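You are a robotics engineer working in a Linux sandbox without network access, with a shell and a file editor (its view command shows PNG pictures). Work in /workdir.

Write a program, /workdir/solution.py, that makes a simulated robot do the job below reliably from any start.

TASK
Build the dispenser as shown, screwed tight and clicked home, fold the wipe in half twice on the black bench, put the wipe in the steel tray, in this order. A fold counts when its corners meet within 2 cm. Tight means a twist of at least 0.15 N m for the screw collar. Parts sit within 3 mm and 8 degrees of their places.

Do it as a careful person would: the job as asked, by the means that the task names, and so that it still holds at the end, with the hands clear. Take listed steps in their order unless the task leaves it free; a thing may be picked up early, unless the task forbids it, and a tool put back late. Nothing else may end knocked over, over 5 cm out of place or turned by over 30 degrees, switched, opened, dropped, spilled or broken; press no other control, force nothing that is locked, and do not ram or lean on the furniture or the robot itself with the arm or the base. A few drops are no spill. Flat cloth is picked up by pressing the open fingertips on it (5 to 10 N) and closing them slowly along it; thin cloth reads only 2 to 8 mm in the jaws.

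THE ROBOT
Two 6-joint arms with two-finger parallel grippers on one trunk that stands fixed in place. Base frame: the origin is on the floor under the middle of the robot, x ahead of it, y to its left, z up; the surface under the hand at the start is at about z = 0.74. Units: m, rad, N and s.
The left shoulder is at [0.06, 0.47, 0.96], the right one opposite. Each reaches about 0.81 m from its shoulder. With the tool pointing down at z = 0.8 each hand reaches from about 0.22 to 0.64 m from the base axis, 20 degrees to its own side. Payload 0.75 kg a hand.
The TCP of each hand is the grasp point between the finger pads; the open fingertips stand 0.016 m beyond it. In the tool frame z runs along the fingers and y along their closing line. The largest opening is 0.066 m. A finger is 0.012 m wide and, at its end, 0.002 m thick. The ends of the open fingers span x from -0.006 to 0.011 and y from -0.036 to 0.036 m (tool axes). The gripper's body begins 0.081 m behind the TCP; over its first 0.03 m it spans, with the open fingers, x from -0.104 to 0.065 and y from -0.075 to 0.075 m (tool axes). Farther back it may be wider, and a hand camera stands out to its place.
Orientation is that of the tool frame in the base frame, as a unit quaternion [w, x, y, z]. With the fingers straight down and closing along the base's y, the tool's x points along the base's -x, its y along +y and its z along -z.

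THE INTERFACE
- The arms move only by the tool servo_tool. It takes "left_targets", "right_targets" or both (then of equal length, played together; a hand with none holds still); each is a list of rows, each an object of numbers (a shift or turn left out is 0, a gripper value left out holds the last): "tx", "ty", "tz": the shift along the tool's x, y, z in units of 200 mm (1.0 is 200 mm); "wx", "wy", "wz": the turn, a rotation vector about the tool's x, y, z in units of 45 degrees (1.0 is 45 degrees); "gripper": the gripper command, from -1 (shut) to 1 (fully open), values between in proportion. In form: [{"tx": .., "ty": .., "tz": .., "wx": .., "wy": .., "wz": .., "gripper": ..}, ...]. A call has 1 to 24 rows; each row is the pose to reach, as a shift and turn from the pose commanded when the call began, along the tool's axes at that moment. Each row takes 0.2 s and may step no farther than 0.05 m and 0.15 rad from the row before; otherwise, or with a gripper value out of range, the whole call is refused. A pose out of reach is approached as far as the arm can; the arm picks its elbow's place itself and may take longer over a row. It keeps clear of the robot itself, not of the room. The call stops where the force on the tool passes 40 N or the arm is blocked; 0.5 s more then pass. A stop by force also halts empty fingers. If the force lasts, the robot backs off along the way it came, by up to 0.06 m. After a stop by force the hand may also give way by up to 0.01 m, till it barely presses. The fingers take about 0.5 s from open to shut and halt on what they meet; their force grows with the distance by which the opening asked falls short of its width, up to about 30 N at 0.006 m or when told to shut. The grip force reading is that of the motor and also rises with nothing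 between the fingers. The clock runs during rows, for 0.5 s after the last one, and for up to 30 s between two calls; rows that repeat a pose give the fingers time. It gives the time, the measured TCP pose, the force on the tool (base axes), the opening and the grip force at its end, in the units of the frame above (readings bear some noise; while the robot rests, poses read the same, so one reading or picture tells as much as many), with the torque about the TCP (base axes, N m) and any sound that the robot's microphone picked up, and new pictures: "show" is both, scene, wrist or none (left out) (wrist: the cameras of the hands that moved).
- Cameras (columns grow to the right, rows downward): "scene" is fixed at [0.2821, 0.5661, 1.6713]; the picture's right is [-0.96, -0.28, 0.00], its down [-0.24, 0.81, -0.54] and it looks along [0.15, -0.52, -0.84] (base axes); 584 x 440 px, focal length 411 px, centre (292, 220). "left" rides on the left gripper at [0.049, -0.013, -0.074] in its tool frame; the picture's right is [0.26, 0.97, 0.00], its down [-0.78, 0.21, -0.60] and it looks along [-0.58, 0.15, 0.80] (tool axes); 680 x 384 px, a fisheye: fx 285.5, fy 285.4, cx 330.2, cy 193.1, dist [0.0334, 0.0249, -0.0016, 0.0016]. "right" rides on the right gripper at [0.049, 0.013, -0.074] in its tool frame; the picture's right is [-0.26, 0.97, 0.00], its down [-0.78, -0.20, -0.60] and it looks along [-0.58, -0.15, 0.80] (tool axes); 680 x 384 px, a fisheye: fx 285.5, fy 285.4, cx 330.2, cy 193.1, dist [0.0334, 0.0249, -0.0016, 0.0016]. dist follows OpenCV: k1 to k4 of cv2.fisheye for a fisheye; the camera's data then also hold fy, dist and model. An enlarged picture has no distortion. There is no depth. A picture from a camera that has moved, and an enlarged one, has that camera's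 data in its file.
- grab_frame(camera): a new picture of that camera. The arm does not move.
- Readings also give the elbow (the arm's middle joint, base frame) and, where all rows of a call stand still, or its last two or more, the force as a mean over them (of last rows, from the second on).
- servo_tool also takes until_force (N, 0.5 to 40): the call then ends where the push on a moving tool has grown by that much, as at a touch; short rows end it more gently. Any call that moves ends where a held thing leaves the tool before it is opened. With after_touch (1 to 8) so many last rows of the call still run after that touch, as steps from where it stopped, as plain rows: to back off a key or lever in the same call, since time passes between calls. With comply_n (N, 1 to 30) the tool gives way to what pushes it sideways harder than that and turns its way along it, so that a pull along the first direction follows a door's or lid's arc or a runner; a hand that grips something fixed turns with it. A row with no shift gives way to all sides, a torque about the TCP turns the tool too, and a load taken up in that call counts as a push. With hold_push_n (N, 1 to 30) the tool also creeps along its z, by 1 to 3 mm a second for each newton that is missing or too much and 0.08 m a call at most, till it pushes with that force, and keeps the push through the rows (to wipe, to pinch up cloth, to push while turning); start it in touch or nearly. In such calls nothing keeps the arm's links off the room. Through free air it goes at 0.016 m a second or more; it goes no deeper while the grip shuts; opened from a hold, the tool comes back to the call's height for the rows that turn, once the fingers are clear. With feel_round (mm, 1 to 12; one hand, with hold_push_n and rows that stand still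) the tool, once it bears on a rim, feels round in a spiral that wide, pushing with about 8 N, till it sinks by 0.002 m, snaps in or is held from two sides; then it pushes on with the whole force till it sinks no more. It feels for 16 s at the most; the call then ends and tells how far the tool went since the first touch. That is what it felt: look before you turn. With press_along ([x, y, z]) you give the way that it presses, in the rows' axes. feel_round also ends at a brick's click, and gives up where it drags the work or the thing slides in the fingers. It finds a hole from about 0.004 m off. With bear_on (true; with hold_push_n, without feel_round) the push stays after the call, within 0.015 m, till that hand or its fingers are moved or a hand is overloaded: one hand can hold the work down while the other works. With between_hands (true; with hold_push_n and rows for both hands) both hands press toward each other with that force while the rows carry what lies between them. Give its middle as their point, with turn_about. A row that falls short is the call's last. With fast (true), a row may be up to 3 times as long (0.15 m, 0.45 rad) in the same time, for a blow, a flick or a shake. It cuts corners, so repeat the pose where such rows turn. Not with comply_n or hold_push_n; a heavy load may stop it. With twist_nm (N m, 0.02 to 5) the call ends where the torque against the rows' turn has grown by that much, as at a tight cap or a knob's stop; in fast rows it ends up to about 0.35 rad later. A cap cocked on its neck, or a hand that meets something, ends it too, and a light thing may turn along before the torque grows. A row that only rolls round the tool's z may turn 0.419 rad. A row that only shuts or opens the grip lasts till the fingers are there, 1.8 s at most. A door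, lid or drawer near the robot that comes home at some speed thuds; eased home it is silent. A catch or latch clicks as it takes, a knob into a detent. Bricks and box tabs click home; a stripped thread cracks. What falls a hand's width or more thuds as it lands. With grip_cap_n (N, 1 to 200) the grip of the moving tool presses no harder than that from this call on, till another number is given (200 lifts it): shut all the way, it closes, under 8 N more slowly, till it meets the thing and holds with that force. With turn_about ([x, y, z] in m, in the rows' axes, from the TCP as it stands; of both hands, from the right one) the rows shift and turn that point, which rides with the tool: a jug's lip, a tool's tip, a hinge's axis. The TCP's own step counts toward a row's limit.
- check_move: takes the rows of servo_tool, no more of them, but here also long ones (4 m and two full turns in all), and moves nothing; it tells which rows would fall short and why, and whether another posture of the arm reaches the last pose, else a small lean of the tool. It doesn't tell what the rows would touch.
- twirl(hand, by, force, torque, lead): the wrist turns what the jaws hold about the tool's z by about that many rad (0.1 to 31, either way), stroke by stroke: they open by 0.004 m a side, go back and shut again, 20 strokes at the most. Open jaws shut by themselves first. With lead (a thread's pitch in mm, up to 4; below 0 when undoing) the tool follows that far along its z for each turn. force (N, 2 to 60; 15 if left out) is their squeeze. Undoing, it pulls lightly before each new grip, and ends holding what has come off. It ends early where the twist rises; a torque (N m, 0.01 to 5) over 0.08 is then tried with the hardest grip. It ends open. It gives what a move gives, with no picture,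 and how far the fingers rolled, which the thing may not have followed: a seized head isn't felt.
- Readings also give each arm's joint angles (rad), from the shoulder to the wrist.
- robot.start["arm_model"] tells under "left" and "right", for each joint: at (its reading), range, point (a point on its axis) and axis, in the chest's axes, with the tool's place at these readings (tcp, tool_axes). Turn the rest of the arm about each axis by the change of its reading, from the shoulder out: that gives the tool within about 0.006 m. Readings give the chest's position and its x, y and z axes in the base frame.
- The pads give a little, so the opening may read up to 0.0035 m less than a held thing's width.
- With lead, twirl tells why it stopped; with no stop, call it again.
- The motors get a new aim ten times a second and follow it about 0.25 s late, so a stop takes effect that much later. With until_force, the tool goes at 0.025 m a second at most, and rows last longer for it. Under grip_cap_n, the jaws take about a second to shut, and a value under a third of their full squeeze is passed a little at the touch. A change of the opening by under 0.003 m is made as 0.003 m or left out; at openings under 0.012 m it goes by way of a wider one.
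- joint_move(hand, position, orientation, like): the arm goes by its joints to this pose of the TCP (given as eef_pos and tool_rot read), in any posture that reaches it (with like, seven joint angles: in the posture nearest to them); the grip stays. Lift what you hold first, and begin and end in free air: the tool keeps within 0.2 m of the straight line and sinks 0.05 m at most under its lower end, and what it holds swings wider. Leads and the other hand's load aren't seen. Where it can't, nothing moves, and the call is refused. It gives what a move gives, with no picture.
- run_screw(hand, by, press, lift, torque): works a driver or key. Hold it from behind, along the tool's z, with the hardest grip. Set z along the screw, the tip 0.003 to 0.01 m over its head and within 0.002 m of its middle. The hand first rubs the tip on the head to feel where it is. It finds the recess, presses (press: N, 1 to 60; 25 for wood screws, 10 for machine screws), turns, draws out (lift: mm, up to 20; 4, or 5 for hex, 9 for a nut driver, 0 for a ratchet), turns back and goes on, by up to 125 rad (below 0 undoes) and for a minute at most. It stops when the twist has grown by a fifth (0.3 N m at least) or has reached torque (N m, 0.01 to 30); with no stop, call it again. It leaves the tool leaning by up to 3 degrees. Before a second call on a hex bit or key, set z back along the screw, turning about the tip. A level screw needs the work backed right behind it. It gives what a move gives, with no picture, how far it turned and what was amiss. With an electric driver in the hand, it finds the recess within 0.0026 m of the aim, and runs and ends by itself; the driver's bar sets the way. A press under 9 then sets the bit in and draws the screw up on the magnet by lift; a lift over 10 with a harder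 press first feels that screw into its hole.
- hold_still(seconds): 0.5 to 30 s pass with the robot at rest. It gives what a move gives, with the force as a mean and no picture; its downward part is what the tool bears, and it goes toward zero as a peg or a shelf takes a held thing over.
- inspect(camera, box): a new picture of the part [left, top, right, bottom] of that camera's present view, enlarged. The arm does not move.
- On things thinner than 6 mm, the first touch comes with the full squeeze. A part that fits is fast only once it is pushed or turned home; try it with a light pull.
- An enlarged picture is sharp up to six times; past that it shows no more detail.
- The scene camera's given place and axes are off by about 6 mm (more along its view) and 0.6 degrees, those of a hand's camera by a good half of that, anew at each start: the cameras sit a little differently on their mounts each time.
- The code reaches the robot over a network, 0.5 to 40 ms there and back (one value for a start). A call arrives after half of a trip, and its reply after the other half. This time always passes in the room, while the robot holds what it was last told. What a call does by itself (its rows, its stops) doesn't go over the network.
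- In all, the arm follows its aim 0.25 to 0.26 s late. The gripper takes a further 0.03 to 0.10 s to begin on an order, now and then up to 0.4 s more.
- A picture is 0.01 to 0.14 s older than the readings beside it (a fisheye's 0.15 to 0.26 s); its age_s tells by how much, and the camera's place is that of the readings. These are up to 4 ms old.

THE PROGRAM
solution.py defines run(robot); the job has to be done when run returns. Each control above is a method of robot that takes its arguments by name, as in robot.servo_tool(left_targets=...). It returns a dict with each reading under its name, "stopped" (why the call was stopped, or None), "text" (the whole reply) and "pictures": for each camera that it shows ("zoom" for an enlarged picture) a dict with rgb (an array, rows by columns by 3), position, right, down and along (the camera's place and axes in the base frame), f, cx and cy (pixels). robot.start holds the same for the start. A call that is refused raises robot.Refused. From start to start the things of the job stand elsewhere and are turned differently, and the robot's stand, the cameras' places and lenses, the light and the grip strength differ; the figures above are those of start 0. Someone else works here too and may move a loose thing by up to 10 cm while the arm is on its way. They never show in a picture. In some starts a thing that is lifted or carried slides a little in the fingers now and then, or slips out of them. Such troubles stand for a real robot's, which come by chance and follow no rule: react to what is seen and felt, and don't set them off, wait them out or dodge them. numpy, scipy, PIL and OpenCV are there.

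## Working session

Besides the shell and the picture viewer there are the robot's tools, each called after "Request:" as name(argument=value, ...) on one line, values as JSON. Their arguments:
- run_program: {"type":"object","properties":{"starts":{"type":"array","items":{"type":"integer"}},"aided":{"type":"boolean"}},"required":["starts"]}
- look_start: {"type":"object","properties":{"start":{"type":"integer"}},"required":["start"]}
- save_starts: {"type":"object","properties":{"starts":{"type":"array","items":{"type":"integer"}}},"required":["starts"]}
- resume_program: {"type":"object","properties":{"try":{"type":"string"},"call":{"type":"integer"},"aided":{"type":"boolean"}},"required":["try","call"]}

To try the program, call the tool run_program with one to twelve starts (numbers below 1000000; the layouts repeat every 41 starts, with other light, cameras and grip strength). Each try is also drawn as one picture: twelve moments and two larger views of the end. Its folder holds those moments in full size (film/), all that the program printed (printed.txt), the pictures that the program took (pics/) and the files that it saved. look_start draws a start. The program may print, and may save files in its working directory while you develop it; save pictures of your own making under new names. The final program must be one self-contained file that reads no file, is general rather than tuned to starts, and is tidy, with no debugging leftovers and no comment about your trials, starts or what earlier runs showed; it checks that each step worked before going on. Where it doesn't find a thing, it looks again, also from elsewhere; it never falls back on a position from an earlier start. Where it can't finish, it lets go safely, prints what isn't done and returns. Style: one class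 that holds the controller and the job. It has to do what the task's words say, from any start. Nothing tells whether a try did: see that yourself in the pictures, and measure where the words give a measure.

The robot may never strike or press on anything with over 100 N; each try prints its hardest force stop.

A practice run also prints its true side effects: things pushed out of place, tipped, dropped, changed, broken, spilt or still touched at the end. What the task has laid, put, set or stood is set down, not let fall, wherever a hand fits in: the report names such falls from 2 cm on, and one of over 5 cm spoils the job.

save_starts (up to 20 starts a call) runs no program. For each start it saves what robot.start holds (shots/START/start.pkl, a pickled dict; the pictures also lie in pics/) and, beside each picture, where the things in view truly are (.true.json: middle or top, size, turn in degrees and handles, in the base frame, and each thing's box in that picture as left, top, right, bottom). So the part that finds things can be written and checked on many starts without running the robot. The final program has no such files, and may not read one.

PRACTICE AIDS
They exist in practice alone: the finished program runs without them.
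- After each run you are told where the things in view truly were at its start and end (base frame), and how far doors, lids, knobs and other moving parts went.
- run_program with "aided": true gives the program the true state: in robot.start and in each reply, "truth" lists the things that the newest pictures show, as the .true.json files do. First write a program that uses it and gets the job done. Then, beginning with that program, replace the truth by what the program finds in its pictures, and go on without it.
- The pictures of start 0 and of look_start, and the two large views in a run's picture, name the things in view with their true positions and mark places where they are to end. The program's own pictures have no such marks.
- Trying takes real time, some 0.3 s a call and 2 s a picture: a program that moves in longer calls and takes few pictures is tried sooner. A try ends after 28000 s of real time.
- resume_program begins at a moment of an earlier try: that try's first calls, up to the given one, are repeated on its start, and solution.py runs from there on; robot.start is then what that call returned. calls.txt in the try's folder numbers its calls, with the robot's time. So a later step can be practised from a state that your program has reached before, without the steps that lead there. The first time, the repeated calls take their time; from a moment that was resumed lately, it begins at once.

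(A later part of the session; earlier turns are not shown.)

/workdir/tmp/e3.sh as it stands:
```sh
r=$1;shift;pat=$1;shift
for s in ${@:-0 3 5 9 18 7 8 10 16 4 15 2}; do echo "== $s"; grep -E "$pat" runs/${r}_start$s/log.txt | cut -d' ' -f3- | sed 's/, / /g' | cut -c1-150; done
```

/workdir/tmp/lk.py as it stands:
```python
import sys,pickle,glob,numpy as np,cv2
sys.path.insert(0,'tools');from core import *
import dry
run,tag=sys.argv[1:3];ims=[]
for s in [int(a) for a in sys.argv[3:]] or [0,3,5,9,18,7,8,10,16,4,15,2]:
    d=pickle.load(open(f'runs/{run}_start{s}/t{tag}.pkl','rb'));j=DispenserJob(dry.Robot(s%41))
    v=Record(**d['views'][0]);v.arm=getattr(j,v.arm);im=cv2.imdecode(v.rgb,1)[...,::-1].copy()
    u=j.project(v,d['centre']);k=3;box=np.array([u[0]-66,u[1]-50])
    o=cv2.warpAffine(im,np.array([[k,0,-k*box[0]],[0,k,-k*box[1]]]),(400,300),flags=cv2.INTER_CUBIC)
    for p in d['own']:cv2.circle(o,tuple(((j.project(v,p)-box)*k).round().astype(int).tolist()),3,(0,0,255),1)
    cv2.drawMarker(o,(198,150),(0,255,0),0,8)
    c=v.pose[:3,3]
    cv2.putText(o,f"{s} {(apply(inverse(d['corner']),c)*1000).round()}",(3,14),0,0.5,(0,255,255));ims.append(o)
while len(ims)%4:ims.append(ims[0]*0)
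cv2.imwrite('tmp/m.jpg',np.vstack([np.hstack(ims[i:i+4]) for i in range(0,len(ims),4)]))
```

View /workdir/tmp/m.jpg

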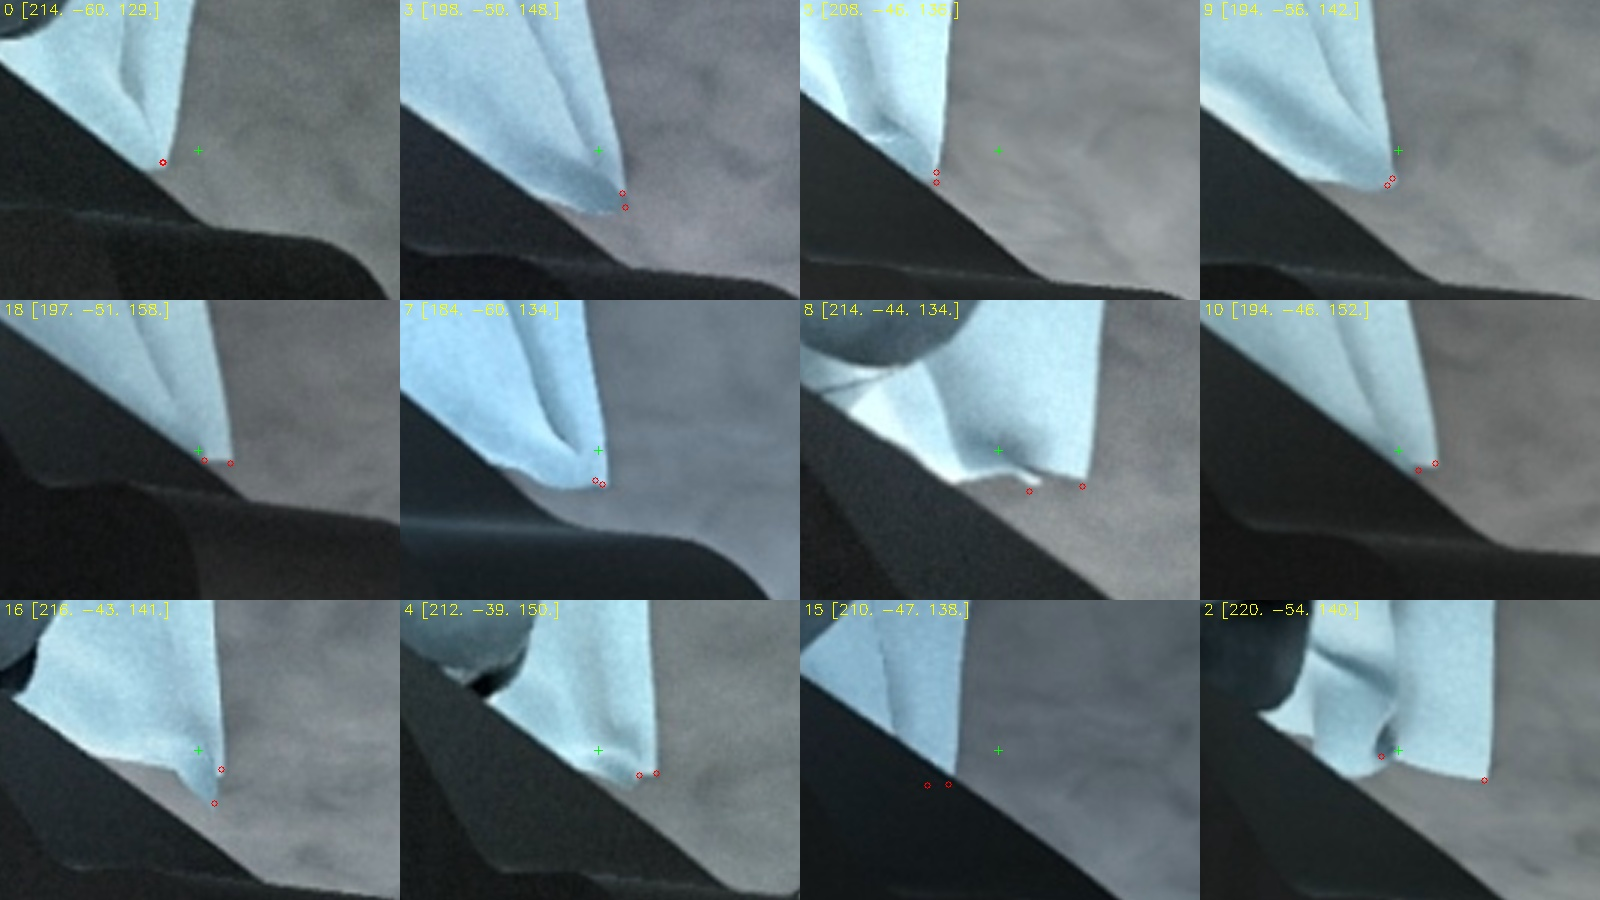

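```bash
cd /workdir && python tmp/lk.py 035 02 && cp tmp/m.jpg tmp/a.jpg && python tmp/lk.py 035 03 && grep -n "thud" -B6 -A3 runs/035_start2/log.txt | cut -c1-220
```

```text
67-76 165s WIPE leg ((463 84 1) (327 -2 86) (320 -4 92) (446 111 1)) 0.8440 0.2800 {} #11
68-76 165s AT 2 leg l tip (145 3 90) corners (-4 5 1) (157 -6 86) (164 -9 92) (-3 -26 1) w 3.1
69-76 165s AT 2 leg r tip (150 40 90) corners w 2.6
70-78 166s SEEN left vision [-12.4 -26.8] truth [-4.1  5.4  1. ] [ -2.6 -26.4   1. ]
71-80 167s SEEN right vision [ 3.5 28.3] truth
72-80 167s stances ((1 bend 30 16 yaw 27 99 70) (5 bend 19 82 yaw 129 17 101) (6 bend 69 72 yaw 79 33 73)) ((4 bend 49 20 yaw 11 1 75) (7 bend 36 66 yaw -53 -29 93) (8 bend 43 76 yaw -53 -33 73))
73:82 178s   !! servo_tool heard: thud, thud
74-83 180s TIPS leg ((445 68 20) (493 -3 17)) WIDTH 2.0 2.5
75-84 180s WIPE leg ((480 87 14) (440 66 33) (440 64 39) (464 119 1)) 0.7790 0.2600 {} #14
76-84 180s AT 2 leg l tip (23 23 20) corners (-17 28 14) (28 21 33) (29 23 39) (-19 -7 1) w 2.0
```

View /workdir/tmp/a.jpg

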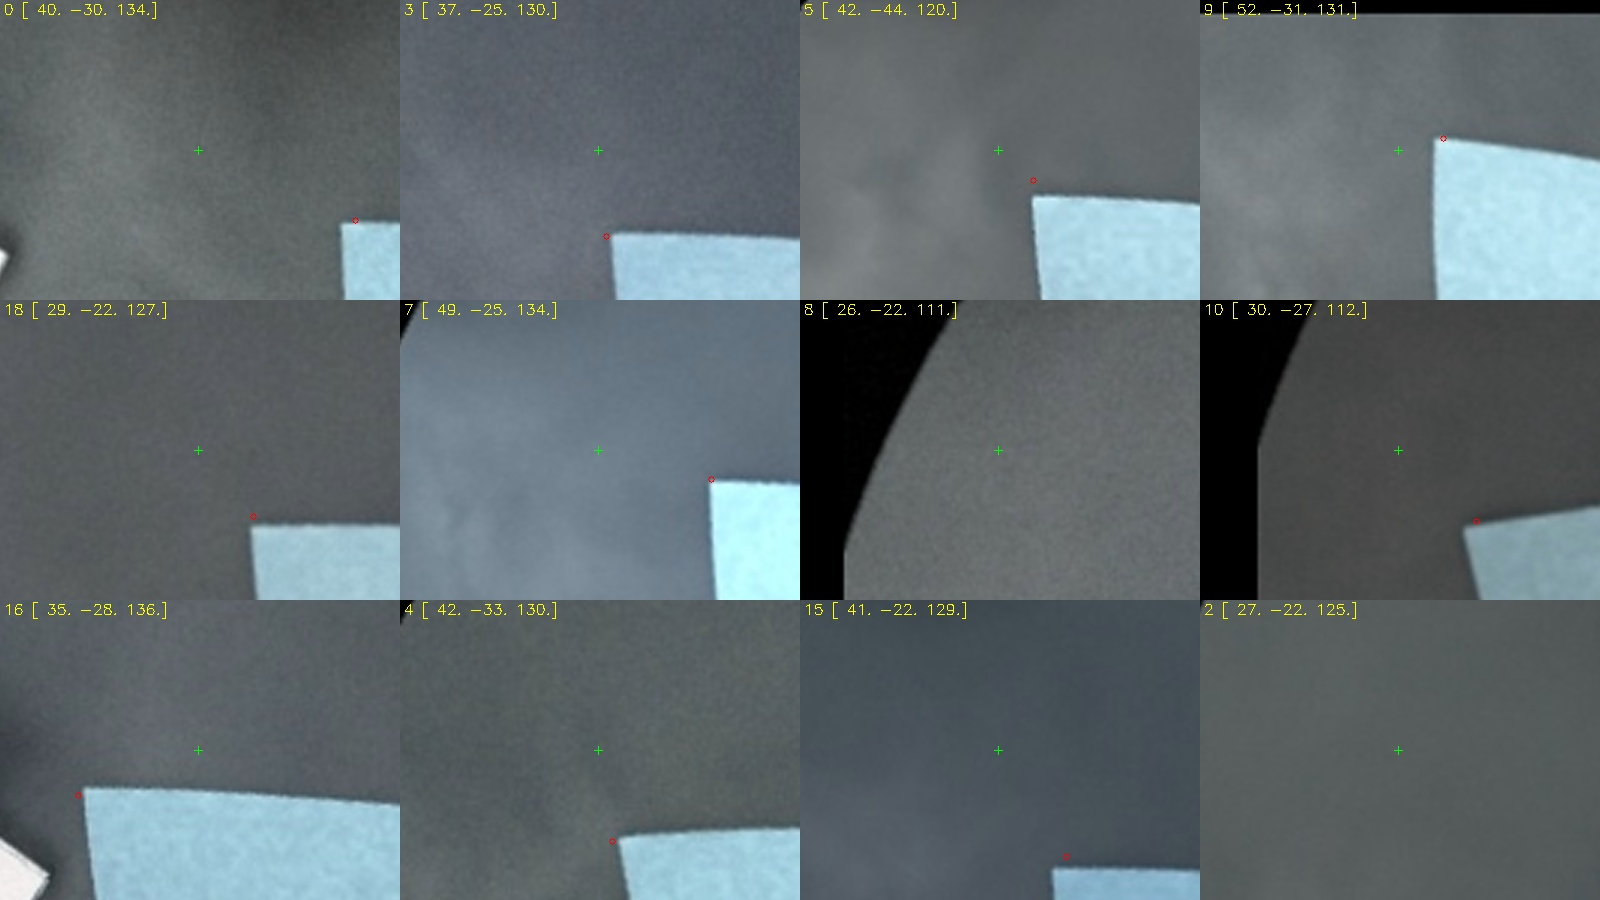

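```bash
cd /workdir && cat tools/cache.py; bash tmp/e3.sh 034 "AT 1 down|SEEN|PLAN" 0 3 5 9 18 7| awk '/==/{n=0;print} /PLAN/{n++} n==1&&!/PLAN/' | cut -c1-100; cat src/50_plan.py
```

```text
import sys,glob,re;sys.path.insert(0,'/workdir/tools')
from off import *
import base64,zlib
C={}
for f in sorted(glob.glob('/workdir/runs/*/state_survey.pkl')):
    s=int(re.search(r'start(\d+)',f).group(1));j=state(f)
    if 'corner 0' not in j.places or 'tray' not in j.places:print('skip',f);continue
    C[tuple(np.round(j.scene0['position'],3).tolist())]=dict(start=s,arms=[[x.round(5).tolist() for x in(a.errors,a.sag,a.play)] for a in j.arms],places={k:p.pose.round(5).tolist() for k,p in j.places.items()})
print(sorted(c['start'] for c in C.values()))
open('/workdir/dev/cache.py','w').write('CACHE='+repr(C)+'\n')
== 0
SEEN left vision [3.5 8.5] truth [7.  8.7 2. ]
SEEN right vision [-3.5 -8.5] truth [-5.7 -6.9  1. ]
AT 1 down l tip (4 15 12) corners (0 8 16) (6 2 1) w 1.4
AT 1 down r tip (3 12 10) corners (-9 5 8) (-9 -1 1) w 1.4
== 3
SEEN left vision [ 1.  12.9] truth [ 2.5 13.3  1. ]
SEEN right vision [21.5 -5.1] truth [32.7 -6.   1. ]
AT 1 down l tip (8 15 14) corners (-2 6 15) (1 3 1) w 1.8
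AT 1 down r tip (4 12 11) corners (-7 4 14) (11 3 1) w 2.2
== 5
SEEN left vision [ 4.9 12.6] truth [ 7.6 10.7  1. ]
SEEN right vision [ -7.4 -11.2] truth [-11.9  -9.4   1. ]
AT 1 down l tip (4 14 6) corners (1 8 7) (5 1 1) w 1.4
AT 1 down r tip (3 12 9) corners (-4 8 2) (-11 1 1) w 2.0
== 9
SEEN left vision [-6.5 11. ] truth [-4.2 11.2  1. ]
SEEN right vision [-17.2  -9.5] truth [-16.9 -10.3   1. ]
AT 1 down l tip (7 17 12) corners (-1 8 15) (4 3 1) w 1.5
AT 1 down r tip (3 13 13) corners (-7 3 10) (-9 -2 1) w 1.5
== 18
SEEN left vision [16.4 20.4] truth [18.  19.2  1. ]
SEEN right vision [  8.2 -19.7] truth [  8.4 -19.    1. ]
AT 1 down l tip (8 16 13) corners (0 5 7) (3 3 1) w 2.6
AT 1 down r tip (3 11 12) corners (2 21 1) (-5 -2 1) w 1.7
== 7
SEEN left vision [ 0.5 14.2] truth [ 1.1 13.4  1. ]
SEEN right vision [ -7.6 -14.3] truth [ -9.4 -12.6   1. ]
AT 1 down l tip (8 16 15) corners (0 6 16) (3 2 1) w 1.5
AT 1 down r tip (4 12 12) corners (-8 4 12) (-9 0 1) w 2.3

    # ------------------------------------------------------------------ keeping clear

    def obstacles(self, *spared):
        """Points on all that stands on the bench, but for the named things."""
        return np.vstack([ROBOT_STAND] + [apply(T, form.skin) for form, T in self.others(*spared) if form.bodies])

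    @staticmethod
    def hand_points(T, opening):
        return apply(T, np.vstack([PALM_SKIN] + [(FINGER_SKIN + Y * opening / 2) * [1, side, 1] for side in (1, -1)]))

    def clearance(self, arm, T, opening, cloud, held=None):
        """Least room between the points and the arm at this pose, with what it holds; the palm keeps 8 mm more."""
        local = apply(inverse(T), cloud)
        local = local[norm(local + Z * 0.07) < 0.21]
        beside = local[norm(local + Z * 0.03) < 0.11]
        beside[:, 1] = np.abs(beside[:, 1]) - opening / 2
        tests = [(planes, local, 0.008) for planes in PALM_FACES] + [(planes, beside, 0) for planes in FINGER_FACES]
        rooms = [(points @ planes[:, :3].T + planes[:, 3]).max(1).min() - more for planes, points, more in tests if len(points)]
        if held and len(local):
            inside, corners = apply(inverse(held.pose), local), held.form.corners
            rooms.append(np.maximum(corners.min(0) - inside, inside - corners.max(0)).max(1).min())
            rooms.append(apply(T @ held.pose, corners)[:, 2].min() - BENCH)
        q = self.joints(arm, T)
        forearm = -heading(q[0]) * np.sin(q[1] + q[2]) - Z * np.cos(q[1] + q[2])
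        high = cloud[cloud[:, 2] > BENCH + 0.06] - apply(T, -Z * arm.lengths[2])
        rooms.append(norm(high - np.outer(np.clip(high @ forearm, 0, arm.lengths[1]), forearm)).min() - 0.045)
        return min(0.04, apply(T, np.vstack(PALM))[:, 2].min() - BENCH - 0.006, *rooms)

    def travel(self, arm, goal, opening=None):
        """Go to a pose in free air, over what stands in the way."""
        self.anchor(arm)
        other = self.left if arm is self.right else self.right
        start, cloud = self.tool(arm), np.vstack([self.obstacles(), self.hand_points(self.tool(other), other.width)])
        width = arm.width if opening is None else max(arm.width, opening)
        wanted = min(0.02, *[self.clearance(arm, T, width, cloud, arm.held) - 0.003 for T in (start, goal)])
        top = max(start[2, 3], goal[2, 3])
        detours = [[]] + [[shifted(T, Z * (top + rise - T[2, 3]) - X * back * (T[0, 3] > 0.45)) for T in (start, goal)]
                          for rise, back in ((0, 0), (0.04, 0), (0.08, 0), (0.04, 0.06), (0.12, 0), (0.12, 0.08))]
        best = (-np.inf, None)
        for detour in detours:
            stops = [start] + [T for T in detour if min(norm((T - end)[:3, 3]) for end in (start, goal)) > 0.004] + [goal]
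            path = np.vstack([self.line(arm, b, a) for a, b in zip(stops, stops[1:])])
            poses = [self.tool(arm, q) for q in path]
            room = min(self.clearance(arm, T, width, cloud, arm.held) - 0.05 * max(0, self.strain(arm, T) - 1.2) for T in poses)
            if room > best[0]:
                best = (room, path)
            if room >= wanted:
                break
        return self.drive([(arm, best[1], opening)], relax=True)

    def effort(self, arm, T, opening, cloud, rise):
        """Cost of coming down to a pose from so far above it; infinite if the arm can't or would hit something."""
        above = shifted(T, Z * rise)
        strain = max(self.strain(arm, T), self.strain(arm, above))
        if strain >= 1:
            return np.inf
        room = min(self.clearance(arm, shifted(T, Z * up), opening, cloud) for up in {0, min(0.012, rise), rise})
        return np.inf if room < 0.0005 else 2 * strain ** 2 + 0.005 / room

    # ------------------------------------------------------------------ choosing grasps

    @staticmethod
    def grasp(height, roll, pitch):
        """The tool's pose in a part's frame: across its diameter at a height, pitched away from its axis."""
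        R = turn(Z * roll) @ turn(Y * pitch) @ downward(0)
        return pose(Z * height - R @ PAD, R)

    @staticmethod
    def off_bench(T, opening):
        """The pose, raised if the fingertips would come too near the bench."""
        tips = apply(T, block((-1, 9), (-500 * opening - 2, 500 * opening + 2), (16,)))
        return shifted(T, Z * max(0, BENCH + 0.003 - tips[:, 2].min()))

    def plan_transfer(self, arm, name, grip, source, targets, rise, upright):
        """The best way to take a part from its pose to one of the target poses, or None.

        upright tells how much it matters that the tool stays near the part's axis.
        """
        height, span = grip
        opening, cloud = min(OPENING, span + 0.015), self.obstacles(name)
        level = azimuth(source[2, :3]) if abs(source[2, 2]) < 0.98 else azimuth(source[:3, :3].T @ (source[:3, 3] - arm.shoulder))
        options = []
        for pitch in np.radians(np.arange(-150, 151, 10)):
            end_on = 0.8 * np.exp(-((pitch - 0.5) / 0.22) ** 2)     # seen along its axis, a part's tilt doesn't show
            for roll in level + np.arange(24) * np.pi / 12:
                T = self.off_bench(source @ self.grasp(height, roll, pitch), opening)
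                if T[2, 2] < -0.6 and self.strain(arm, T) < 1:
                    twist = abs(self.joints(arm, T)[5] - arm.q[5])
                    cost = upright * pitch ** 2 + end_on + np.arccos(-T[2, 2]) ** 2 + 3 * T[2, 1] ** 2 + 0.04 * twist
                    options.append((cost, roll, pitch, T))
        best, ends = Record(cost=np.inf), {}
        for cost, roll, pitch, T in sorted(options, key=lambda option: option[0]):
            if cost < best.cost:
                cost += self.effort(arm, T, opening, cloud, 0.05)
            if cost >= best.cost:
                continue
            key = (roll if name == 'bottle' else 0.0, pitch)
            if key not in ends:
                poses = [target @ self.grasp(height, *key) for target in targets]
                ends[key] = [(self.effort(arm, end, opening, cloud, rise), end) for end in poses if end[2, 2] < -0.3]
            for effort, end in ends[key]:
                total = cost + effort + 0.04 * np.abs(self.joints(arm, end) - self.joints(arm, T))[3:].sum()
                if total < best.cost:
                    best = Record(cost=total, start=T, end=end, pitch=pitch, point=Z * height, span=span, opening=opening)
        return best if best.cost < np.inf else None
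```

```bash
cd /workdir && cat src/40_survey.py; cat dev/util.py dev/asm1.py tools/build.py
```

```text
    # ------------------------------------------------------------------ finding things

    def chart(self, view, origin, cell, counts, height):
        """The picture laid onto a level grid (rows along x), and how well each cell is seen; counts divide by 4."""
        coarse = np.moveaxis(np.mgrid[:counts[0] // 4, :counts[1] // 4], 0, 2) * 4 + 1.5
        points = np.dstack([origin + coarse * cell, np.full(coarse.shape[:2], height)])
        seen = self.in_sight(view, points.reshape(-1, 3)).reshape(points.shape[:2])
        weight = seen * np.clip(3 * unit(view.pose[:3, 3] - points)[..., 2] - 1.2, 0, 1)
        table = cv2.resize(np.dstack([self.project(view, points), seen, weight]).astype(np.float32), None, fx=4, fy=4)
        image = cv2.remap(view.rgb, table[..., :2].copy(), None, cv2.INTER_LINEAR, borderMode=cv2.BORDER_REPLICATE)
        return image, table[..., 3] * (table[..., 2] > 0.7)

    def slopes(self, views, form, origin, cell, counts, height):
        """Mean over the views of the direction in which the shape's colour, or the brightness, falls off."""
        total, weights = 0, 0.4 * (len(views) > 1) + 1e-3
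        width = form.blur / cell
        for view in views:
            image, weight = self.chart(view, origin, cell, counts, height)
            field = self.tint(image, form.hue) if form.hue else 0.6 * np.log(image.mean(2) + 20)
            seen = (weight > 0).astype(np.float32)
            field = cv2.GaussianBlur(field * seen, (0, 0), width) / (cv2.GaussianBlur(seen, (0, 0), width) + 1e-6)
            slope = -np.dstack(np.gradient(field)) * width * 2.5
            total += slope * (weight / (norm(slope) + 0.15))[..., None]
            weights += weight[..., None]
        return (total / weights).astype(np.float32)

    def candidates(self, form, views, centre, reach, yaws=None, count=1):
        """The likeliest resting poses of a shape within reach (along x and y) of a centre, each with its score."""
        cell = max(0.0015, form.blur / 1.3)
        counts = 4 * np.ceil((np.broadcast_to(reach, 2) + 1.3 * form.size) / (2 * cell)).astype(int)
        origin = np.asarray(centre)[:2] - (counts - 1) * cell / 2
        if yaws is None:
            yaws = np.arange(0, 2 * np.pi / form.sides, 3 * cell / form.size) if form.sides else [0.0]
        fields = {height: self.slopes(views, form, origin, cell, counts, BENCH + height)
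                  for height in {loop[0, 2] for loop, _ in form.marks}}
        half = int(max(norm(loop[:, :2]).max() for loop, _ in form.marks) / cell) + 2
        samples = [(*resample(loop, cell / 2), sign) for loop, sign in form.marks]
        scores = []
        for yaw in yaws:
            kernels = {height: np.zeros((2 * half + 1, 2 * half + 1, 2), np.float32) for height in fields}
            for (loop, _), (points, tangents, sign) in zip(form.marks, samples):
                R = turn(Z * yaw)[:2]
                cells = np.round(points @ R.T / cell).astype(int) + half
                np.add.at(kernels[loop[0, 2]], tuple(cells.T), sign * np.cross(tangents, Z) @ R.T)
            scores.append(sum(cv2.filter2D(fields[height][..., i], -1, kernel[..., i], borderType=cv2.BORDER_CONSTANT)
                              for height, kernel in kernels.items() for i in (0, 1)))
        best = np.max(scores, axis=0) / sum(len(points) for points, _, _ in samples)
        peaks = np.argwhere(best == ndimage.maximum_filter(best, half))
        peaks = peaks[np.all(np.abs(peaks - (counts - 1) / 2) * cell <= reach, axis=1)]
        found = []
        for i, k in sorted(peaks, key=lambda peak: -best[tuple(peak)])[:count]:
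            yaw = yaws[np.argmax([score[i, k] for score in scores])]
            found.append(Record(score=best[i, k], pose=pose([*origin + [i * cell, k * cell], BENCH], turn(Z * yaw)) @ form.rest))
        return found

    # ------------------------------------------------------------------ calibration

    def set_place(self, name, T, form=None, spread=(1, 1, 0.0003, 0.002, 0.002, 1)):
        """Take a thing to stand at a new place, known so well beforehand."""
        self.places[name] = Record(form=form or FORMS[name], pose=T, guess=T, spread=np.array(spread, float))
        return self.places[name]

    def others(self, *names):
        """Shapes and poses of the things that may hide the named ones."""
        return [(place.form, place.pose) for name, place in self.places.items() if name not in names + ('wipe',)]

    def note_sighting(self, view, place, T, firmness, pull=np.zeros(6)):
        """Keep the pose at which a view shows a thing, and how firmly it shows that, in the camera's frame."""
        axes = np.kron(np.eye(2), view.pose[:3, :3])
        loosen = np.linalg.inv(np.eye(6) + firmness * np.square([0.0004] * 3 + [0.01] * 3))
        self.sightings.append(Record(arm=view.arm, q=view.q, place=place, pose=inverse(view.pose) @ T,
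                                     firmness=axes.T @ loosen @ firmness @ axes, pull=axes.T @ loosen @ pull))

    def note_bearing(self, view, place, T):
        ray = unit(apply(T, place.form.middle) - view.pose[:3, 3])
        self.note_sighting(view, place, T, np.pad(np.eye(3) - np.outer(ray, ray), (0, 3)) / place.form.blur ** 2)

    def calibrate(self, leniencies=(4, 3)):
        """Adjust the arms' errors and the things' places till all sightings agree as well as they can."""
        places = list({id(sighting.place): sighting.place for sighting in self.sightings}.values())
        n = len(ARM_ERRORS)
        slots = {id(arm): np.arange(n) + n * i for i, arm in enumerate(self.arms)}
        slots.update({id(place): np.arange(6) + 2 * n + 6 * i for i, place in enumerate(places)})
        for leniency in leniencies:
            prior = 1 / np.concatenate([ARM_ERRORS] * 2 + [place.spread for place in places]) ** 2
            matrix = np.diag(prior)
            vector = -prior * np.concatenate([arm.errors for arm in self.arms]
                                             + [offset(place.guess, place.pose, place.form.middle) for place in places])
            cameras = {}
            for sighting in self.sightings:
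                arm, place = sighting.arm, sighting.place
                if id(sighting.q) not in cameras:
                    camera = self.camera(arm, sighting.q)
                    nudged = [self.camera(arm, sighting.q, arm.errors + nudge) for nudge in 1e-4 * np.eye(n)]
                    cameras[id(sighting.q)] = camera, 1e4 * np.array([offset(camera, T) for T in nudged])
                camera, sway = cameras[id(sighting.q)]
                lever = apply(place.pose, place.form.middle) - camera[:3, 3]
                moved = np.c_[sway[:, :3] + np.cross(sway[:, 3:], lever), sway[:, 3:]]
                effect = np.kron(np.eye(2), camera[:3, :3].T) @ np.c_[-moved.T, np.eye(6)]
                miss = offset(sighting.pose, inverse(camera) @ place.pose, place.form.middle)
                sighting.misfit = np.sqrt(abs(miss @ sighting.firmness @ miss))
                weight = 1 / (1 + (sighting.misfit / leniency) ** 2)
                index = np.r_[slots[id(arm)], slots[id(place)]]
                matrix[np.ix_(index, index)] += weight * effect.T @ sighting.firmness @ effect
                vector[index] += weight * effect.T @ (sighting.pull - sighting.firmness @ miss)
            step = np.linalg.solve(matrix, vector)
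            for arm in self.arms:
                arm.errors += step[slots[id(arm)]]
            for place in places:
                shift, rotation = step[slots[id(place)]].reshape(2, 3)
                place.pose = shifted(turned(place.pose, rotation, apply(place.pose, place.form.middle)), shift)

    def recalibrate(self, views, leniencies):
        self.calibrate(leniencies)
        for view in views:
            view.pose = self.camera(view.arm, view.q)

    def rough_calibration(self, views):
        """Calibrate on what stands out in single pictures: the coloured parts and the wipe's corners."""
        for name in ('bottle', 'collar', 'sleeve', 'cover'):
            hits = [(view, hit) for view in views if view.arm is self.left
                    for hit in self.candidates(FORMS[name], [view], *PARTS_AREA) if hit.score > 0.5]
            groups = [[(view, hit) for view, hit in hits if norm((hit.pose - one.pose)[:3, 3]) < 0.06] for _, one in hits]
            group = max(groups, key=lambda members: sum(hit.score for _, hit in members), default=[])
            if len(group) > 1:
                place = self.set_place(name, pose(group[0][1].pose[:3, 3]))
                for view, hit in group:
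                    self.note_bearing(view, place, pose(hit.pose[:3, 3]))
        wipe = self.candidates(FORMS['wipe'], [view for view in views if view.arm is self.right], *WIPE_AREA)[0]
        for i in range(4):
            guess = wipe.pose @ turned(pose((-0.152, -0.152, 0)), Z * i * np.pi / 2, np.zeros(3))
            place = self.set_place(f'corner {i}', guess, FORMS['corner'])
            for view in views:
                for hit in self.candidates(place.form, [view], guess[:3, 3], 0.05, azimuth(guess[:, 0]) + np.arange(-2, 3) * 0.12):
                    if hit.score > 0.45:
                        self.note_bearing(view, place, hit.pose)
        self.recalibrate(views, (30, 10, 4, 2, 2))

    def locate(self, name, views, area):
        """Find a thing at rest in the area; tells whether the views bear it out."""
        form = FORMS[name]
        spread = (0.01, 0.01, 0.002, 0.03, 0.03, 0.1) if name == 'pump' else (0.01, 0.01, 0.0003, 0.002, 0.002, 0.1)
        others = self.others(name)
        best = Record(merit=0.75, pose=None)
        for hit in self.candidates(form, views, *area, count=4):
            middle = apply(hit.pose, form.middle)
            if 2 * hit.score + 0.9 > best.merit and not any(depth_in(other, T, middle) > -0.004 for other, T in others):
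                fit = self.fit(views, form, hit.pose, spread, others=others)
                merit = 2 * hit.score + fit.support * fit.count / (fit.count + 60)
                if merit > best.merit:
                    best = Record(merit=merit, guess=hit.pose, pose=fit.pose)
        if best.pose is not None:
            self.set_place(name, best.guess, spread=(1, 1, *spread[2:5], 1)).pose = best.pose
        self.note('locate', name, best.merit, best.pose is not None and best.pose[:3, 3])  # dev
        return best.pose is not None

    def fine_calibration(self, views):
        """Calibrate on the edges of all that has been located."""
        self.sightings = []
        for view in views:
            for name, place in self.places.items():
                if name not in ('leaflet', 'tray') and self.in_sight(view, apply(place.pose, [place.form.middle]))[0]:
                    fit = self.fit([view], place.form, place.pose, [0.003] * 3 + [0.01] * 3, others=self.others(name))
                    if fit.support > 0.55 and fit.count > 30:
                        self.note_sighting(view, place, fit.pose, 0.1 * fit.firmness, 0.1 * fit.pull)
        self.recalibrate(views, (8, 4, 3))

    def tour(self, arm, stations):
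        """Pictures from a number of stations over the bench."""
        views = []
        for *position, yaw, lean, toward in stations:
            self.travel(arm, pose(position, downward(yaw, lean, toward)), OPENING)
            views.append(self.look(arm))
        return views

    def survey(self):
        """Calibrate both arms and find everything on the bench."""
        left, right = self.arms
        self.park(right)
        near = self.tour(left, STATIONS['left'])
        self.park(left)
        far = self.tour(right, STATIONS['right'])
        self.park(right)
        self.interpret(near, far)

    def interpret(self, near, far):
        self.rough_calibration(near + far)
        self.locate('leaflet', near + far, LEAFLET_AREA)
        for group in (('bottle', 'collar', 'sleeve', 'cover'), ('stand', 'nest', 'dish', 'pump')):
            for name in group:
                self.places.pop(name, None)
                self.locate(name, near, PARTS_AREA)
            self.fine_calibration(near + far)
        self.locate('tray', far, TRAY_AREA)
        self.ground = faces(np.array([place.pose[:2, 3] for name, place in self.places.items() if name in (*STEPS, 'nest', 'stand')]))

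    def park(self, arm):
        self.travel(arm, pose((0.35, arm.shoulder[1], 0.98), downward(0)), OPENING)
import pickle,time,traceback
np.set_printoptions(precision=4,suppress=True,linewidth=200)
NAMES=dict(bottle='dispenser bottle',pump='dispenser pump',sleeve='travel lock sleeve',collar='screw collar',dish='pump dish',cover='dust cover',wipe='wipe',tray='steel tray',stand='pump stand')
KNOWN=('clock','left_','right_','chest','stops so far','left joints allow','right joints allow')
class Dev(DispenserJob):
    n=0;calls=0;clock=0;snaps=True
    def __init__(self,robot):
        DispenserJob.__init__(self,robot);self.scene0={k:v for k,v in robot.start['pictures']['scene'].items() if k!='rgb'}
    def call(self,control,**a):
        r=DispenserJob.call(self,control,**a);self.clock=r['clock'];self.calls+=1
        x=[l for l in r['text'].split('\n') if l and not l.startswith(KNOWN)]
        if x:self.note('  !!',control,' | '.join(x))
        return r
    def look(self,*a,**k):
        self.calls+=1;return DispenserJob.look(self,*a,**k)
    def note(self,*w):
        def f(x):
            if isinstance(x,np.ndarray) and x.dtype.kind=='f':return str(np.round(x*1000,1) if abs(x).max()<0.3 else np.round(x,3))
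            if isinstance(x,float):return '%.4f'%x
            if isinstance(x,(tuple,list)):return '('+' '.join(map(f,x))+')'
            return str(x)
        open('log.txt','a').write('%d %.0fs '%(self.calls,self.clock)+' '.join(map(f,w))+'\n')
    def trace(self,tag,view,form,fit,guess,others=()):
        self.note(tag,'sup %.2f n %d'%(fit.support,fit.count),offset(guess,fit.pose,form.middle),'at',apply(fit.pose,form.middle),'#%d'%self.n)
        im=view.rgb[...,::-1].clip(0,255).astype(np.uint8).copy();e=self.edges(view,form,fit.pose,others)
        for p in self.project(view,apply(fit.pose,e.points)):cv2.circle(im,tuple(np.round(p*16).astype(int).tolist()),22,(255,0,255),-1,cv2.LINE_AA,4)
        cv2.imwrite('t%02d_%s.jpg'%(self.n,tag.replace(' ','_')),im)
        pickle.dump(dict(view={**vars(view),'arm':view.arm.name,'smooth':None,'rgb':cv2.imencode('.jpg',view.rgb.clip(0,255).astype(np.uint8),[1,96])[1]},errors=view.arm.errors.copy(),guess=guess,fit=vars(fit),others=[([k for k in FORMS if FORMS[k] is f][0],T) for f,T in others]),open('t%02d.pkl'%self.n,'wb'));self.n+=1
    def snap(self,tag,c,size):
        sc=self.scene0;C=self.given_pose(sc);self.calls+=1
        d=apply(inverse(C),c);u=np.clip(sc['cx']+sc['f']*d[0]/d[2],20,564);v=np.clip(sc['cy']+sc['f']*d[1]/d[2],20,420);h=size/d[2]*sc['f']
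        r=self.robot.inspect(camera='scene',box=[float(x) for x in(max(0,u-h*1.33),max(0,v-h),min(584,u+h*1.33),min(440,v+h))])
        cv2.imwrite('t%02d_%s.jpg'%(self.n,tag),r['pictures']['zoom']['rgb'][...,::-1]);self.n+=1
        return {k:t for t in r.get('truth',[]) for k in NAMES if NAMES[k]==t['name']}
    def probe(self,name,tag):
        if tag=='slipped':
            T=self.snap(name+'_'+tag,self.tool(self.left)[:3,3],0.15);self.note('TRUTH slipped',self.tool(self.left)[:3,3],T.get(name));return
        if name in('bottle','pump') and tag!='done':return
        T=self.snap(name+'_'+tag,self.places['nest'].pose[:3,3]+Z*0.085,0.075)
        if 'bottle' in T:
            b=np.array(T['bottle']['centre']);self.note('TRUTH',name,tag,'bottle',b,T['bottle']['tilt'],T['bottle']['yaw'],*[(k,np.array(T[k]['centre'])-b,T[k]['tilt'],T[k]['yaw']) for k in STEPS if k in T and k in('pump',name) and k!='bottle' and norm((T[k]['centre']-b)[:2])<0.03],'#%d'%(self.n-1))
    def save(self,tag):
        keep={k:v for k,v in vars(self).items() if k!='robot'}
        class P(pickle.Pickler):
            def persistent_id(s,o):
                if isinstance(o,Record):
                    for k in FORMS:
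                        if FORMS[k] is o:return k
        P(open('state_%s.pkl'%tag,'wb')).dump(keep);self.note('SAVED',tag)
    @classmethod
    def load(cls,robot,data):
        import io
        class U(pickle.Unpickler):
            def persistent_load(s,k):return FORMS[k]
        j=cls.__new__(cls);vars(j).update(U(io.BytesIO(data)).load());j.robot=robot;return j
def run(robot):
    j=Dev(robot)
    try:
        j.survey();j.note('errors',j.left.errors,j.right.errors);j.save('survey')
        j.build_dispenser();j.park(j.left)
    except Exception:j.note(traceback.format_exc());print(traceback.format_exc()[-200:])
import sys,glob
s=''.join(open(f).read() for f in sorted(glob.glob('/workdir/src/*.py')))
open('/workdir/tools/core.py','w').write(s)
for d in sys.argv[1:]: s+='\n\n'+open(f'/workdir/dev/{d}.py').read()
open('/workdir/solution.py','w').write(s)
compile(s,'solution.py','exec')
assert len(sys.argv)==1 or '\ndef run(' in s
```

```bash
cd /workdir && cat src/60_build.py | cut -c1-200 | head -250
```

```text
    # ------------------------------------------------------------------ close looks

    def hiders(self, arm, name, tool):
        """What may hide a thing from the hand at this pose; the parts on which it is stacked don't."""
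        middle = apply(self.places[name].pose, self.places[name].form.middle)
        gaps = {other: middle - apply(place.pose, place.form.middle) for other, place in self.places.items()}
        below = [other for other, gap in gaps.items() if norm(gap[:2]) < 0.012 and gap[2] > 0 and other != 'nest']
        return self.others(name, *below) + ([(arm.held.form, tool @ arm.held.pose)] if arm.held else [])

    def sight(self, arm, name, reach=0.012):
        """Take an enlarged look at a thing; gives its pose as seen from here, or None if it isn't at its place."""
        place = self.places[name]
        view = self.look(arm, apply(place.pose, place.form.corners))
        others = self.hiders(arm, name, self.tool(arm))
        start = self.search(view, place.form, [place.pose], reach, others)
        spread = np.minimum(np.hypot(place.spread, [0, 0, 0.001, 0.003, 0.003, 0]), [0.01] * 3 + [0.1] * 3)
        fit = self.fit([view], place.form, place.pose, spread, start, others=others)
        self.trace('sight ' + name, view, place.form, fit, place.pose, others)  # dev
        if fit.support < 0.45:
            return None
        seen = inverse(view.pose) @ fit.pose
        if norm(offset(place.pose, fit.pose, place.form.middle)[:3]) > 0.004:
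            place = self.renew_place(name, fit.pose)
        self.note_sighting(view, place, fit.pose, 0.1 * fit.firmness, 0.1 * fit.pull)
        self.recalibrate([view], (6, 3))
        return view.pose @ seen

    def renew_place(self, name, T=None):
        """A thing has been stirred or moved, so that earlier sightings no longer tell where it is."""
        place = self.places[name]
        T = place.pose if T is None else T
        return self.set_place(name, shifted(T, Z * (place.guess - T)[2, 3]), place.form, place.spread)

    def viewpoint(self, arm, name, poses):
        """The tool pose from which most of a thing is seen from near by, past the fingers and what they hold."""
        place, cloud = self.places[name], self.obstacles()

        def merit(T):
            views = [self.imagine(arm, shifted(T, 0.004 * heading(side))) for side in (0, 2.1, 4.2)]
            others = self.hiders(arm, name, T)
            count = min(len(self.edges(view, place.form, place.pose, others, count=40).points) for view in views)
            return (np.log(count + 1) - 3 * norm(apply(place.pose, place.form.middle) - T[:3, 3])
                    - 200 * max(0, 0.010 - self.clearance(arm, T, arm.width, cloud, arm.held))
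                    - 10 * max(0, self.strain(arm, T) - 0.9))

        return max(poses, key=merit)

    def visit(self, arm, name, rotation):
        """Go and look at a thing, with the tool's axes as given."""
        place = self.places[name]
        top = apply(place.pose, place.form.middle)
        top[2] = apply(place.pose, place.form.corners)[:, 2].max()
        spots = [(x, y, z) for z in (0.045, 0.08, 0.12) for y in (-0.004, -0.035) for x in (0.002, 0.022)]
        if arm.width < OPENING - 0.004:
            self.jaws(arm, OPENING)
        self.travel(arm, self.viewpoint(arm, name, [pose(top - rotation @ spot, rotation) for spot in spots]))
        return self.sight(arm, name)

    def check_held(self, arm):
        """Measure how the part sits in the fingers; tells whether it could be made out."""
        held = arm.held
        view = self.look(arm, apply(self.tool(arm) @ held.pose, held.form.corners))
        tool = self.tool(arm, view.q)
        guess, pivot = tool @ held.pose, apply(tool, PAD)
        best = Record(support=0.45, pose=None)
        for spin in (0, -0.1, 0.1, -0.2, 0.2, -0.3, 0.3) if held.form.sides > 1 else (0,):
            for tilt in (0, -0.2, 0.2, -0.4, 0.4):
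                if best.support < 0.8:
                    spun = turned(guess, guess[:3, 2] * spin)
                    tries = [turned(spun, tool[:3, 1] * (tilt + more), pivot) for more in (0, -0.07, 0.07)]
                    start = self.search(view, held.form, tries, 0.01)
                    fit = self.fit([view], held.form, guess, (0.004, 0.002, 0.004, 0.05, 0.15, 0.1), start, tool[:3, :3])
                    best = max(best, fit, key=lambda each: each.support)
        self.trace('held ' + held.name, view, held.form, fit if best.pose is None else best, guess)  # dev
        if best.pose is not None:
            held.pose = inverse(tool) @ best.pose
        return best.pose is not None

    # ------------------------------------------------------------------ things gone astray

    def lose(self, name, reason, last=None):
        """Give up a thing's place and with it the present attempt."""
        place = self.places.pop(name, None)
        self.missing[name] = place.pose[:3, 3] if last is None else last
        raise Mishap(f'the {name} {reason}')

    def check_grip(self, arm, reply):
        """End the attempt if the held part has left the fingers."""
        if arm.held and (arm.width < arm.held.span - 0.004 or 'left the tool' in str(reply['stopped'])):
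            name, last = arm.held.name, self.tool(arm)[:3, 3]
            self.probe(name, 'slipped')  # dev
            self.let_go(arm, arm.held.opening)
            self.lose(name, 'slipped out of the fingers', last)

    def find(self, name):
        """Look for a thing round the spot where it was last, then over all that side of the bench."""
        arm, views = self.left, []
        if name in self.missing:
            way = (self.missing[name] - arm.shoulder)[:2]
            spot = arm.shoulder[:2] + unit(way) * np.clip(norm(way) - 0.02, 0.3, 0.54)
            lean = np.clip((norm(way) - 0.42) * 2.2, 0.1, 0.6)
            views = self.tour(arm, [(*spot + 0.05 * side * heading(azimuth(way) + np.pi / 2)[:2], 0.9,
                                     azimuth(way) + 0.8 * side, lean, azimuth(way)) for side in (-1, 0, 1)])
            if self.locate(name, views, (self.missing[name], 0.14)):
                return
        if not self.locate(name, views + self.tour(arm, STATIONS['left']), PARTS_AREA):
            raise Mishap(f'the {name} is nowhere to be seen')

    def persist(self, step, *arguments, attempts=6):
        """Try a step till it works."""
        for attempt in range(1, attempts + 1):
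            try:
                return step(*arguments)
            except Mishap as mishap:
                self.note('MISHAP', mishap)  # dev
                if attempt == attempts:
                    raise Unfinished(mishap) from None
                print(f'Trying again: {mishap}.')

    # ------------------------------------------------------------------ handling parts

    def rise(self, arm, height):
        self.move(arm, shifted(self.tool(arm), Z * height), speed=0.015, free=False)

    def lower(self, arm, goal, heights):
        """Sink through these heights over a pose; gives the height reached, or that at which the hand is held up."""
        for height in heights:
            self.move(arm, shifted(goal, Z * height), speed=0.006, free=False, steady=True)
            reached = offset(goal, self.tool(arm), PAD)[2]
            self.note('lower', height, offset(goal, self.tool(arm), PAD)[:3], arm.force[2])  # dev
            if reached > height + 0.005:
                break
        return reached

    def pick(self, arm, name, plan):
        """Take a part off the bench by the planned grasp."""
        source, point = self.places[name].pose, plan.point
        self.note('plan', name, plan.cost, plan.pitch, self.joints(arm, plan.start), self.joints(arm, plan.end))  # dev
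        seen = self.visit(arm, name, plan.start[:3, :3])
        if seen is None:
            self.lose(name, 'has been moved')
        shift = offset(source, seen, point)[:3]
        if norm(shift) > 0.007:
            raise Mishap(f'the {name} has been moved')
        goal = self.off_bench(shifted(turned(plan.start, swing(source[:3, 2], seen[:3, 2]), apply(source, point)), shift),
                              plan.opening)
        self.travel(arm, shifted(goal, Z * 0.028), plan.opening)
        if self.lower(arm, goal, (0.012, 0)) < 0.005:
            self.settle(arm, goal, PAD, 0.0018)
            self.jaws(arm, 0, grip_cap_n=200)
        self.note('gripped', arm.width, offset(goal, self.tool(arm), PAD))  # dev
        if abs(arm.width - plan.span) > 0.0035:
            self.let_go(arm, plan.opening)
            self.lose(name, 'was not between the fingers')
        arm.held = Record(name=name, form=self.places.pop(name).form, pose=inverse(self.tool(arm)) @ seen,
                          span=plan.span, opening=plan.opening, source=goal)
        arm.held.pose[1, 3] -= apply(arm.held.pose, point)[1]
        self.rise(arm, 0.03 + STEPS[name].clear * (seen[2, 3] > BENCH + 0.06))

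    def let_go(self, arm, opening):
        """Stop pushing, open the jaws and draw the hand clear."""
        arm.held = None
        self.ease(arm)
        self.jaws(arm, opening)
        self.rise(arm, 0.035)

    def free_spots(self, arm, name):
        """The two roomiest spots, within easy reach, on the part of the bench where the parts stood."""
        grid = np.mgrid[0.25:0.7:0.02, -0.1:0.7:0.02].reshape(2, -1).T
        grid = grid[(np.c_[grid, np.ones(len(grid))] @ self.ground.T).max(1) < -0.01]
        corners = np.array([self.places[f'corner {i}'].pose[:3, 3] for i in range(4)])
        cloud = np.vstack([self.obstacles(name), resample(corners, 0.02)[0]])
        room = np.minimum(cKDTree(cloud[:, :2]).query(grid)[0], 0.12)
        merit = room - 0.25 * np.abs(norm(grid - arm.shoulder[:2]) - 0.42)
        first = grid[merit.argmax()]
        second = grid[(merit - (norm(grid - first) < 0.08)).argmax()]
        return [np.r_[first, BENCH], np.r_[second, BENCH]]

    def resting_poses(self, name, spot, yaws):
        """Poses in which a part lies on a spot of the bench, with room round it."""
        form, near = FORMS[name], cKDTree(self.obstacles(name)[:, :2])
        centred = shifted(form.rest, -apply(form.rest, form.middle) * [1, 1, 0])
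        poses = [pose(spot, turn(Z * yaw)) @ centred @ pose(rotation=turn(Z * roll))
                 for yaw in yaws for roll in ((0, np.pi) if name == 'pump' else (0,))]
        return [T for T in poses if near.query(apply(T, form.skin)[:, :2])[0].min() > 0.02]

    def set_down(self, arm, goal):
        """Put the held part on the bench with the tool at about this pose."""
        held = arm.held
        self.travel(arm, shifted(goal, Z * 0.03))
        self.check_held(arm)
        goal = shifted(goal, Z * (BENCH - apply(goal @ held.pose, held.form.corners)[:, 2].min()))
        self.lower(arm, self.off_bench(goal, arm.width), (0.01, -0.001))
        part = self.tool(arm) @ held.pose
        self.let_go(arm, held.opening)
        yaw = azimuth(part[:, 2 if held.name == 'pump' else 0])
        self.set_place(held.name, pose([*part[:2, 3], BENCH], turn(Z * yaw)) @ held.form.rest)

    def put_aside(self, arm):
        """Set the held part down where there is room."""
        held, cloud = arm.held, self.obstacles()
        poses = [target @ inverse(held.pose) for spot in self.free_spots(arm, held.name)
                 for target in self.resting_poses(held.name, spot, np.arange(12) * np.pi / 6)] + [held.source]
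        self.set_down(arm, min(poses, key=lambda T: min(self.effort(arm, self.off_bench(T, held.opening), held.opening, cloud, 0.04), 50)
                               + norm((T - held.source)[:3, 3])))

    def shift_part(self, arm, name, limit):
        """Move a part to where it is easier to take, if the grasp then costs less than the limit; tells whether it has."""
        yaws = np.arange(12) * np.pi / 6
        stops = [self.resting_poses(name, spot, group) for spot in self.free_spots(arm, name)
                 for group in (yaws[:, None] if name == 'pump' else [yaws])]
        onward = [(plan.cost, targets) for targets in stops if targets and (plan := self.plan_fitting(arm, name, targets[0]))]
        limit = min([limit] + [cost + 0.6 for cost, _ in onward])
        targets = [target for cost, group in onward if cost < limit for target in group]
        plans = [self.plan_transfer(arm, name, grip, self.places[name].pose, targets, 0.04, 0) for grip in GRIPS[name]]
        plan = min(filter(None, plans), key=lambda plan: plan.cost + 20 * norm(plan.point), default=None)
        if plan:
            self.pick(arm, name, plan)
            self.set_down(arm, plan.end)
        return plan is not None

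    # ------------------------------------------------------------------ the dispenser

    def level(self, name):
        """Height of a part's origin when it has been put in its place."""
        if name == 'nest':
            return BENCH
        step = STEPS['pump' if name == 'stem' else name]
        return self.level(step.onto) + step.seat

    def seats(self, name):
        """The poses in which a part may end."""
        nest = self.places['nest'].pose
        turns = azimuth(nest[:, 0]) + np.linspace(0, 2 * np.pi, 4 if name == 'bottle' else 24, endpoint=False)
        return [pose([*nest[:2, 3], self.level(name)], turn(Z * angle)) for angle in turns]

    def plan_fitting(self, arm, name, source=None):
        source = self.places[name].pose if source is None else source
        return self.plan_transfer(arm, name, GRIPS[name][0], source, self.seats(name), STEPS[name].clear + 0.016, 1.5)

    def awkward_parts(self, arm):
        """The parts that will be hard or impossible to get at when their turn has come, each with its cost."""
        present, costs = dict(self.places), {}
        for name in STEPS:
            plan = self.plan_fitting(arm, name)
            costs[name] = plan.cost if plan else np.inf
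            self.set_place(name, self.seats(name)[0])
        self.places = present
        return {name: cost for name, cost in costs.items() if cost > AWKWARD}
```

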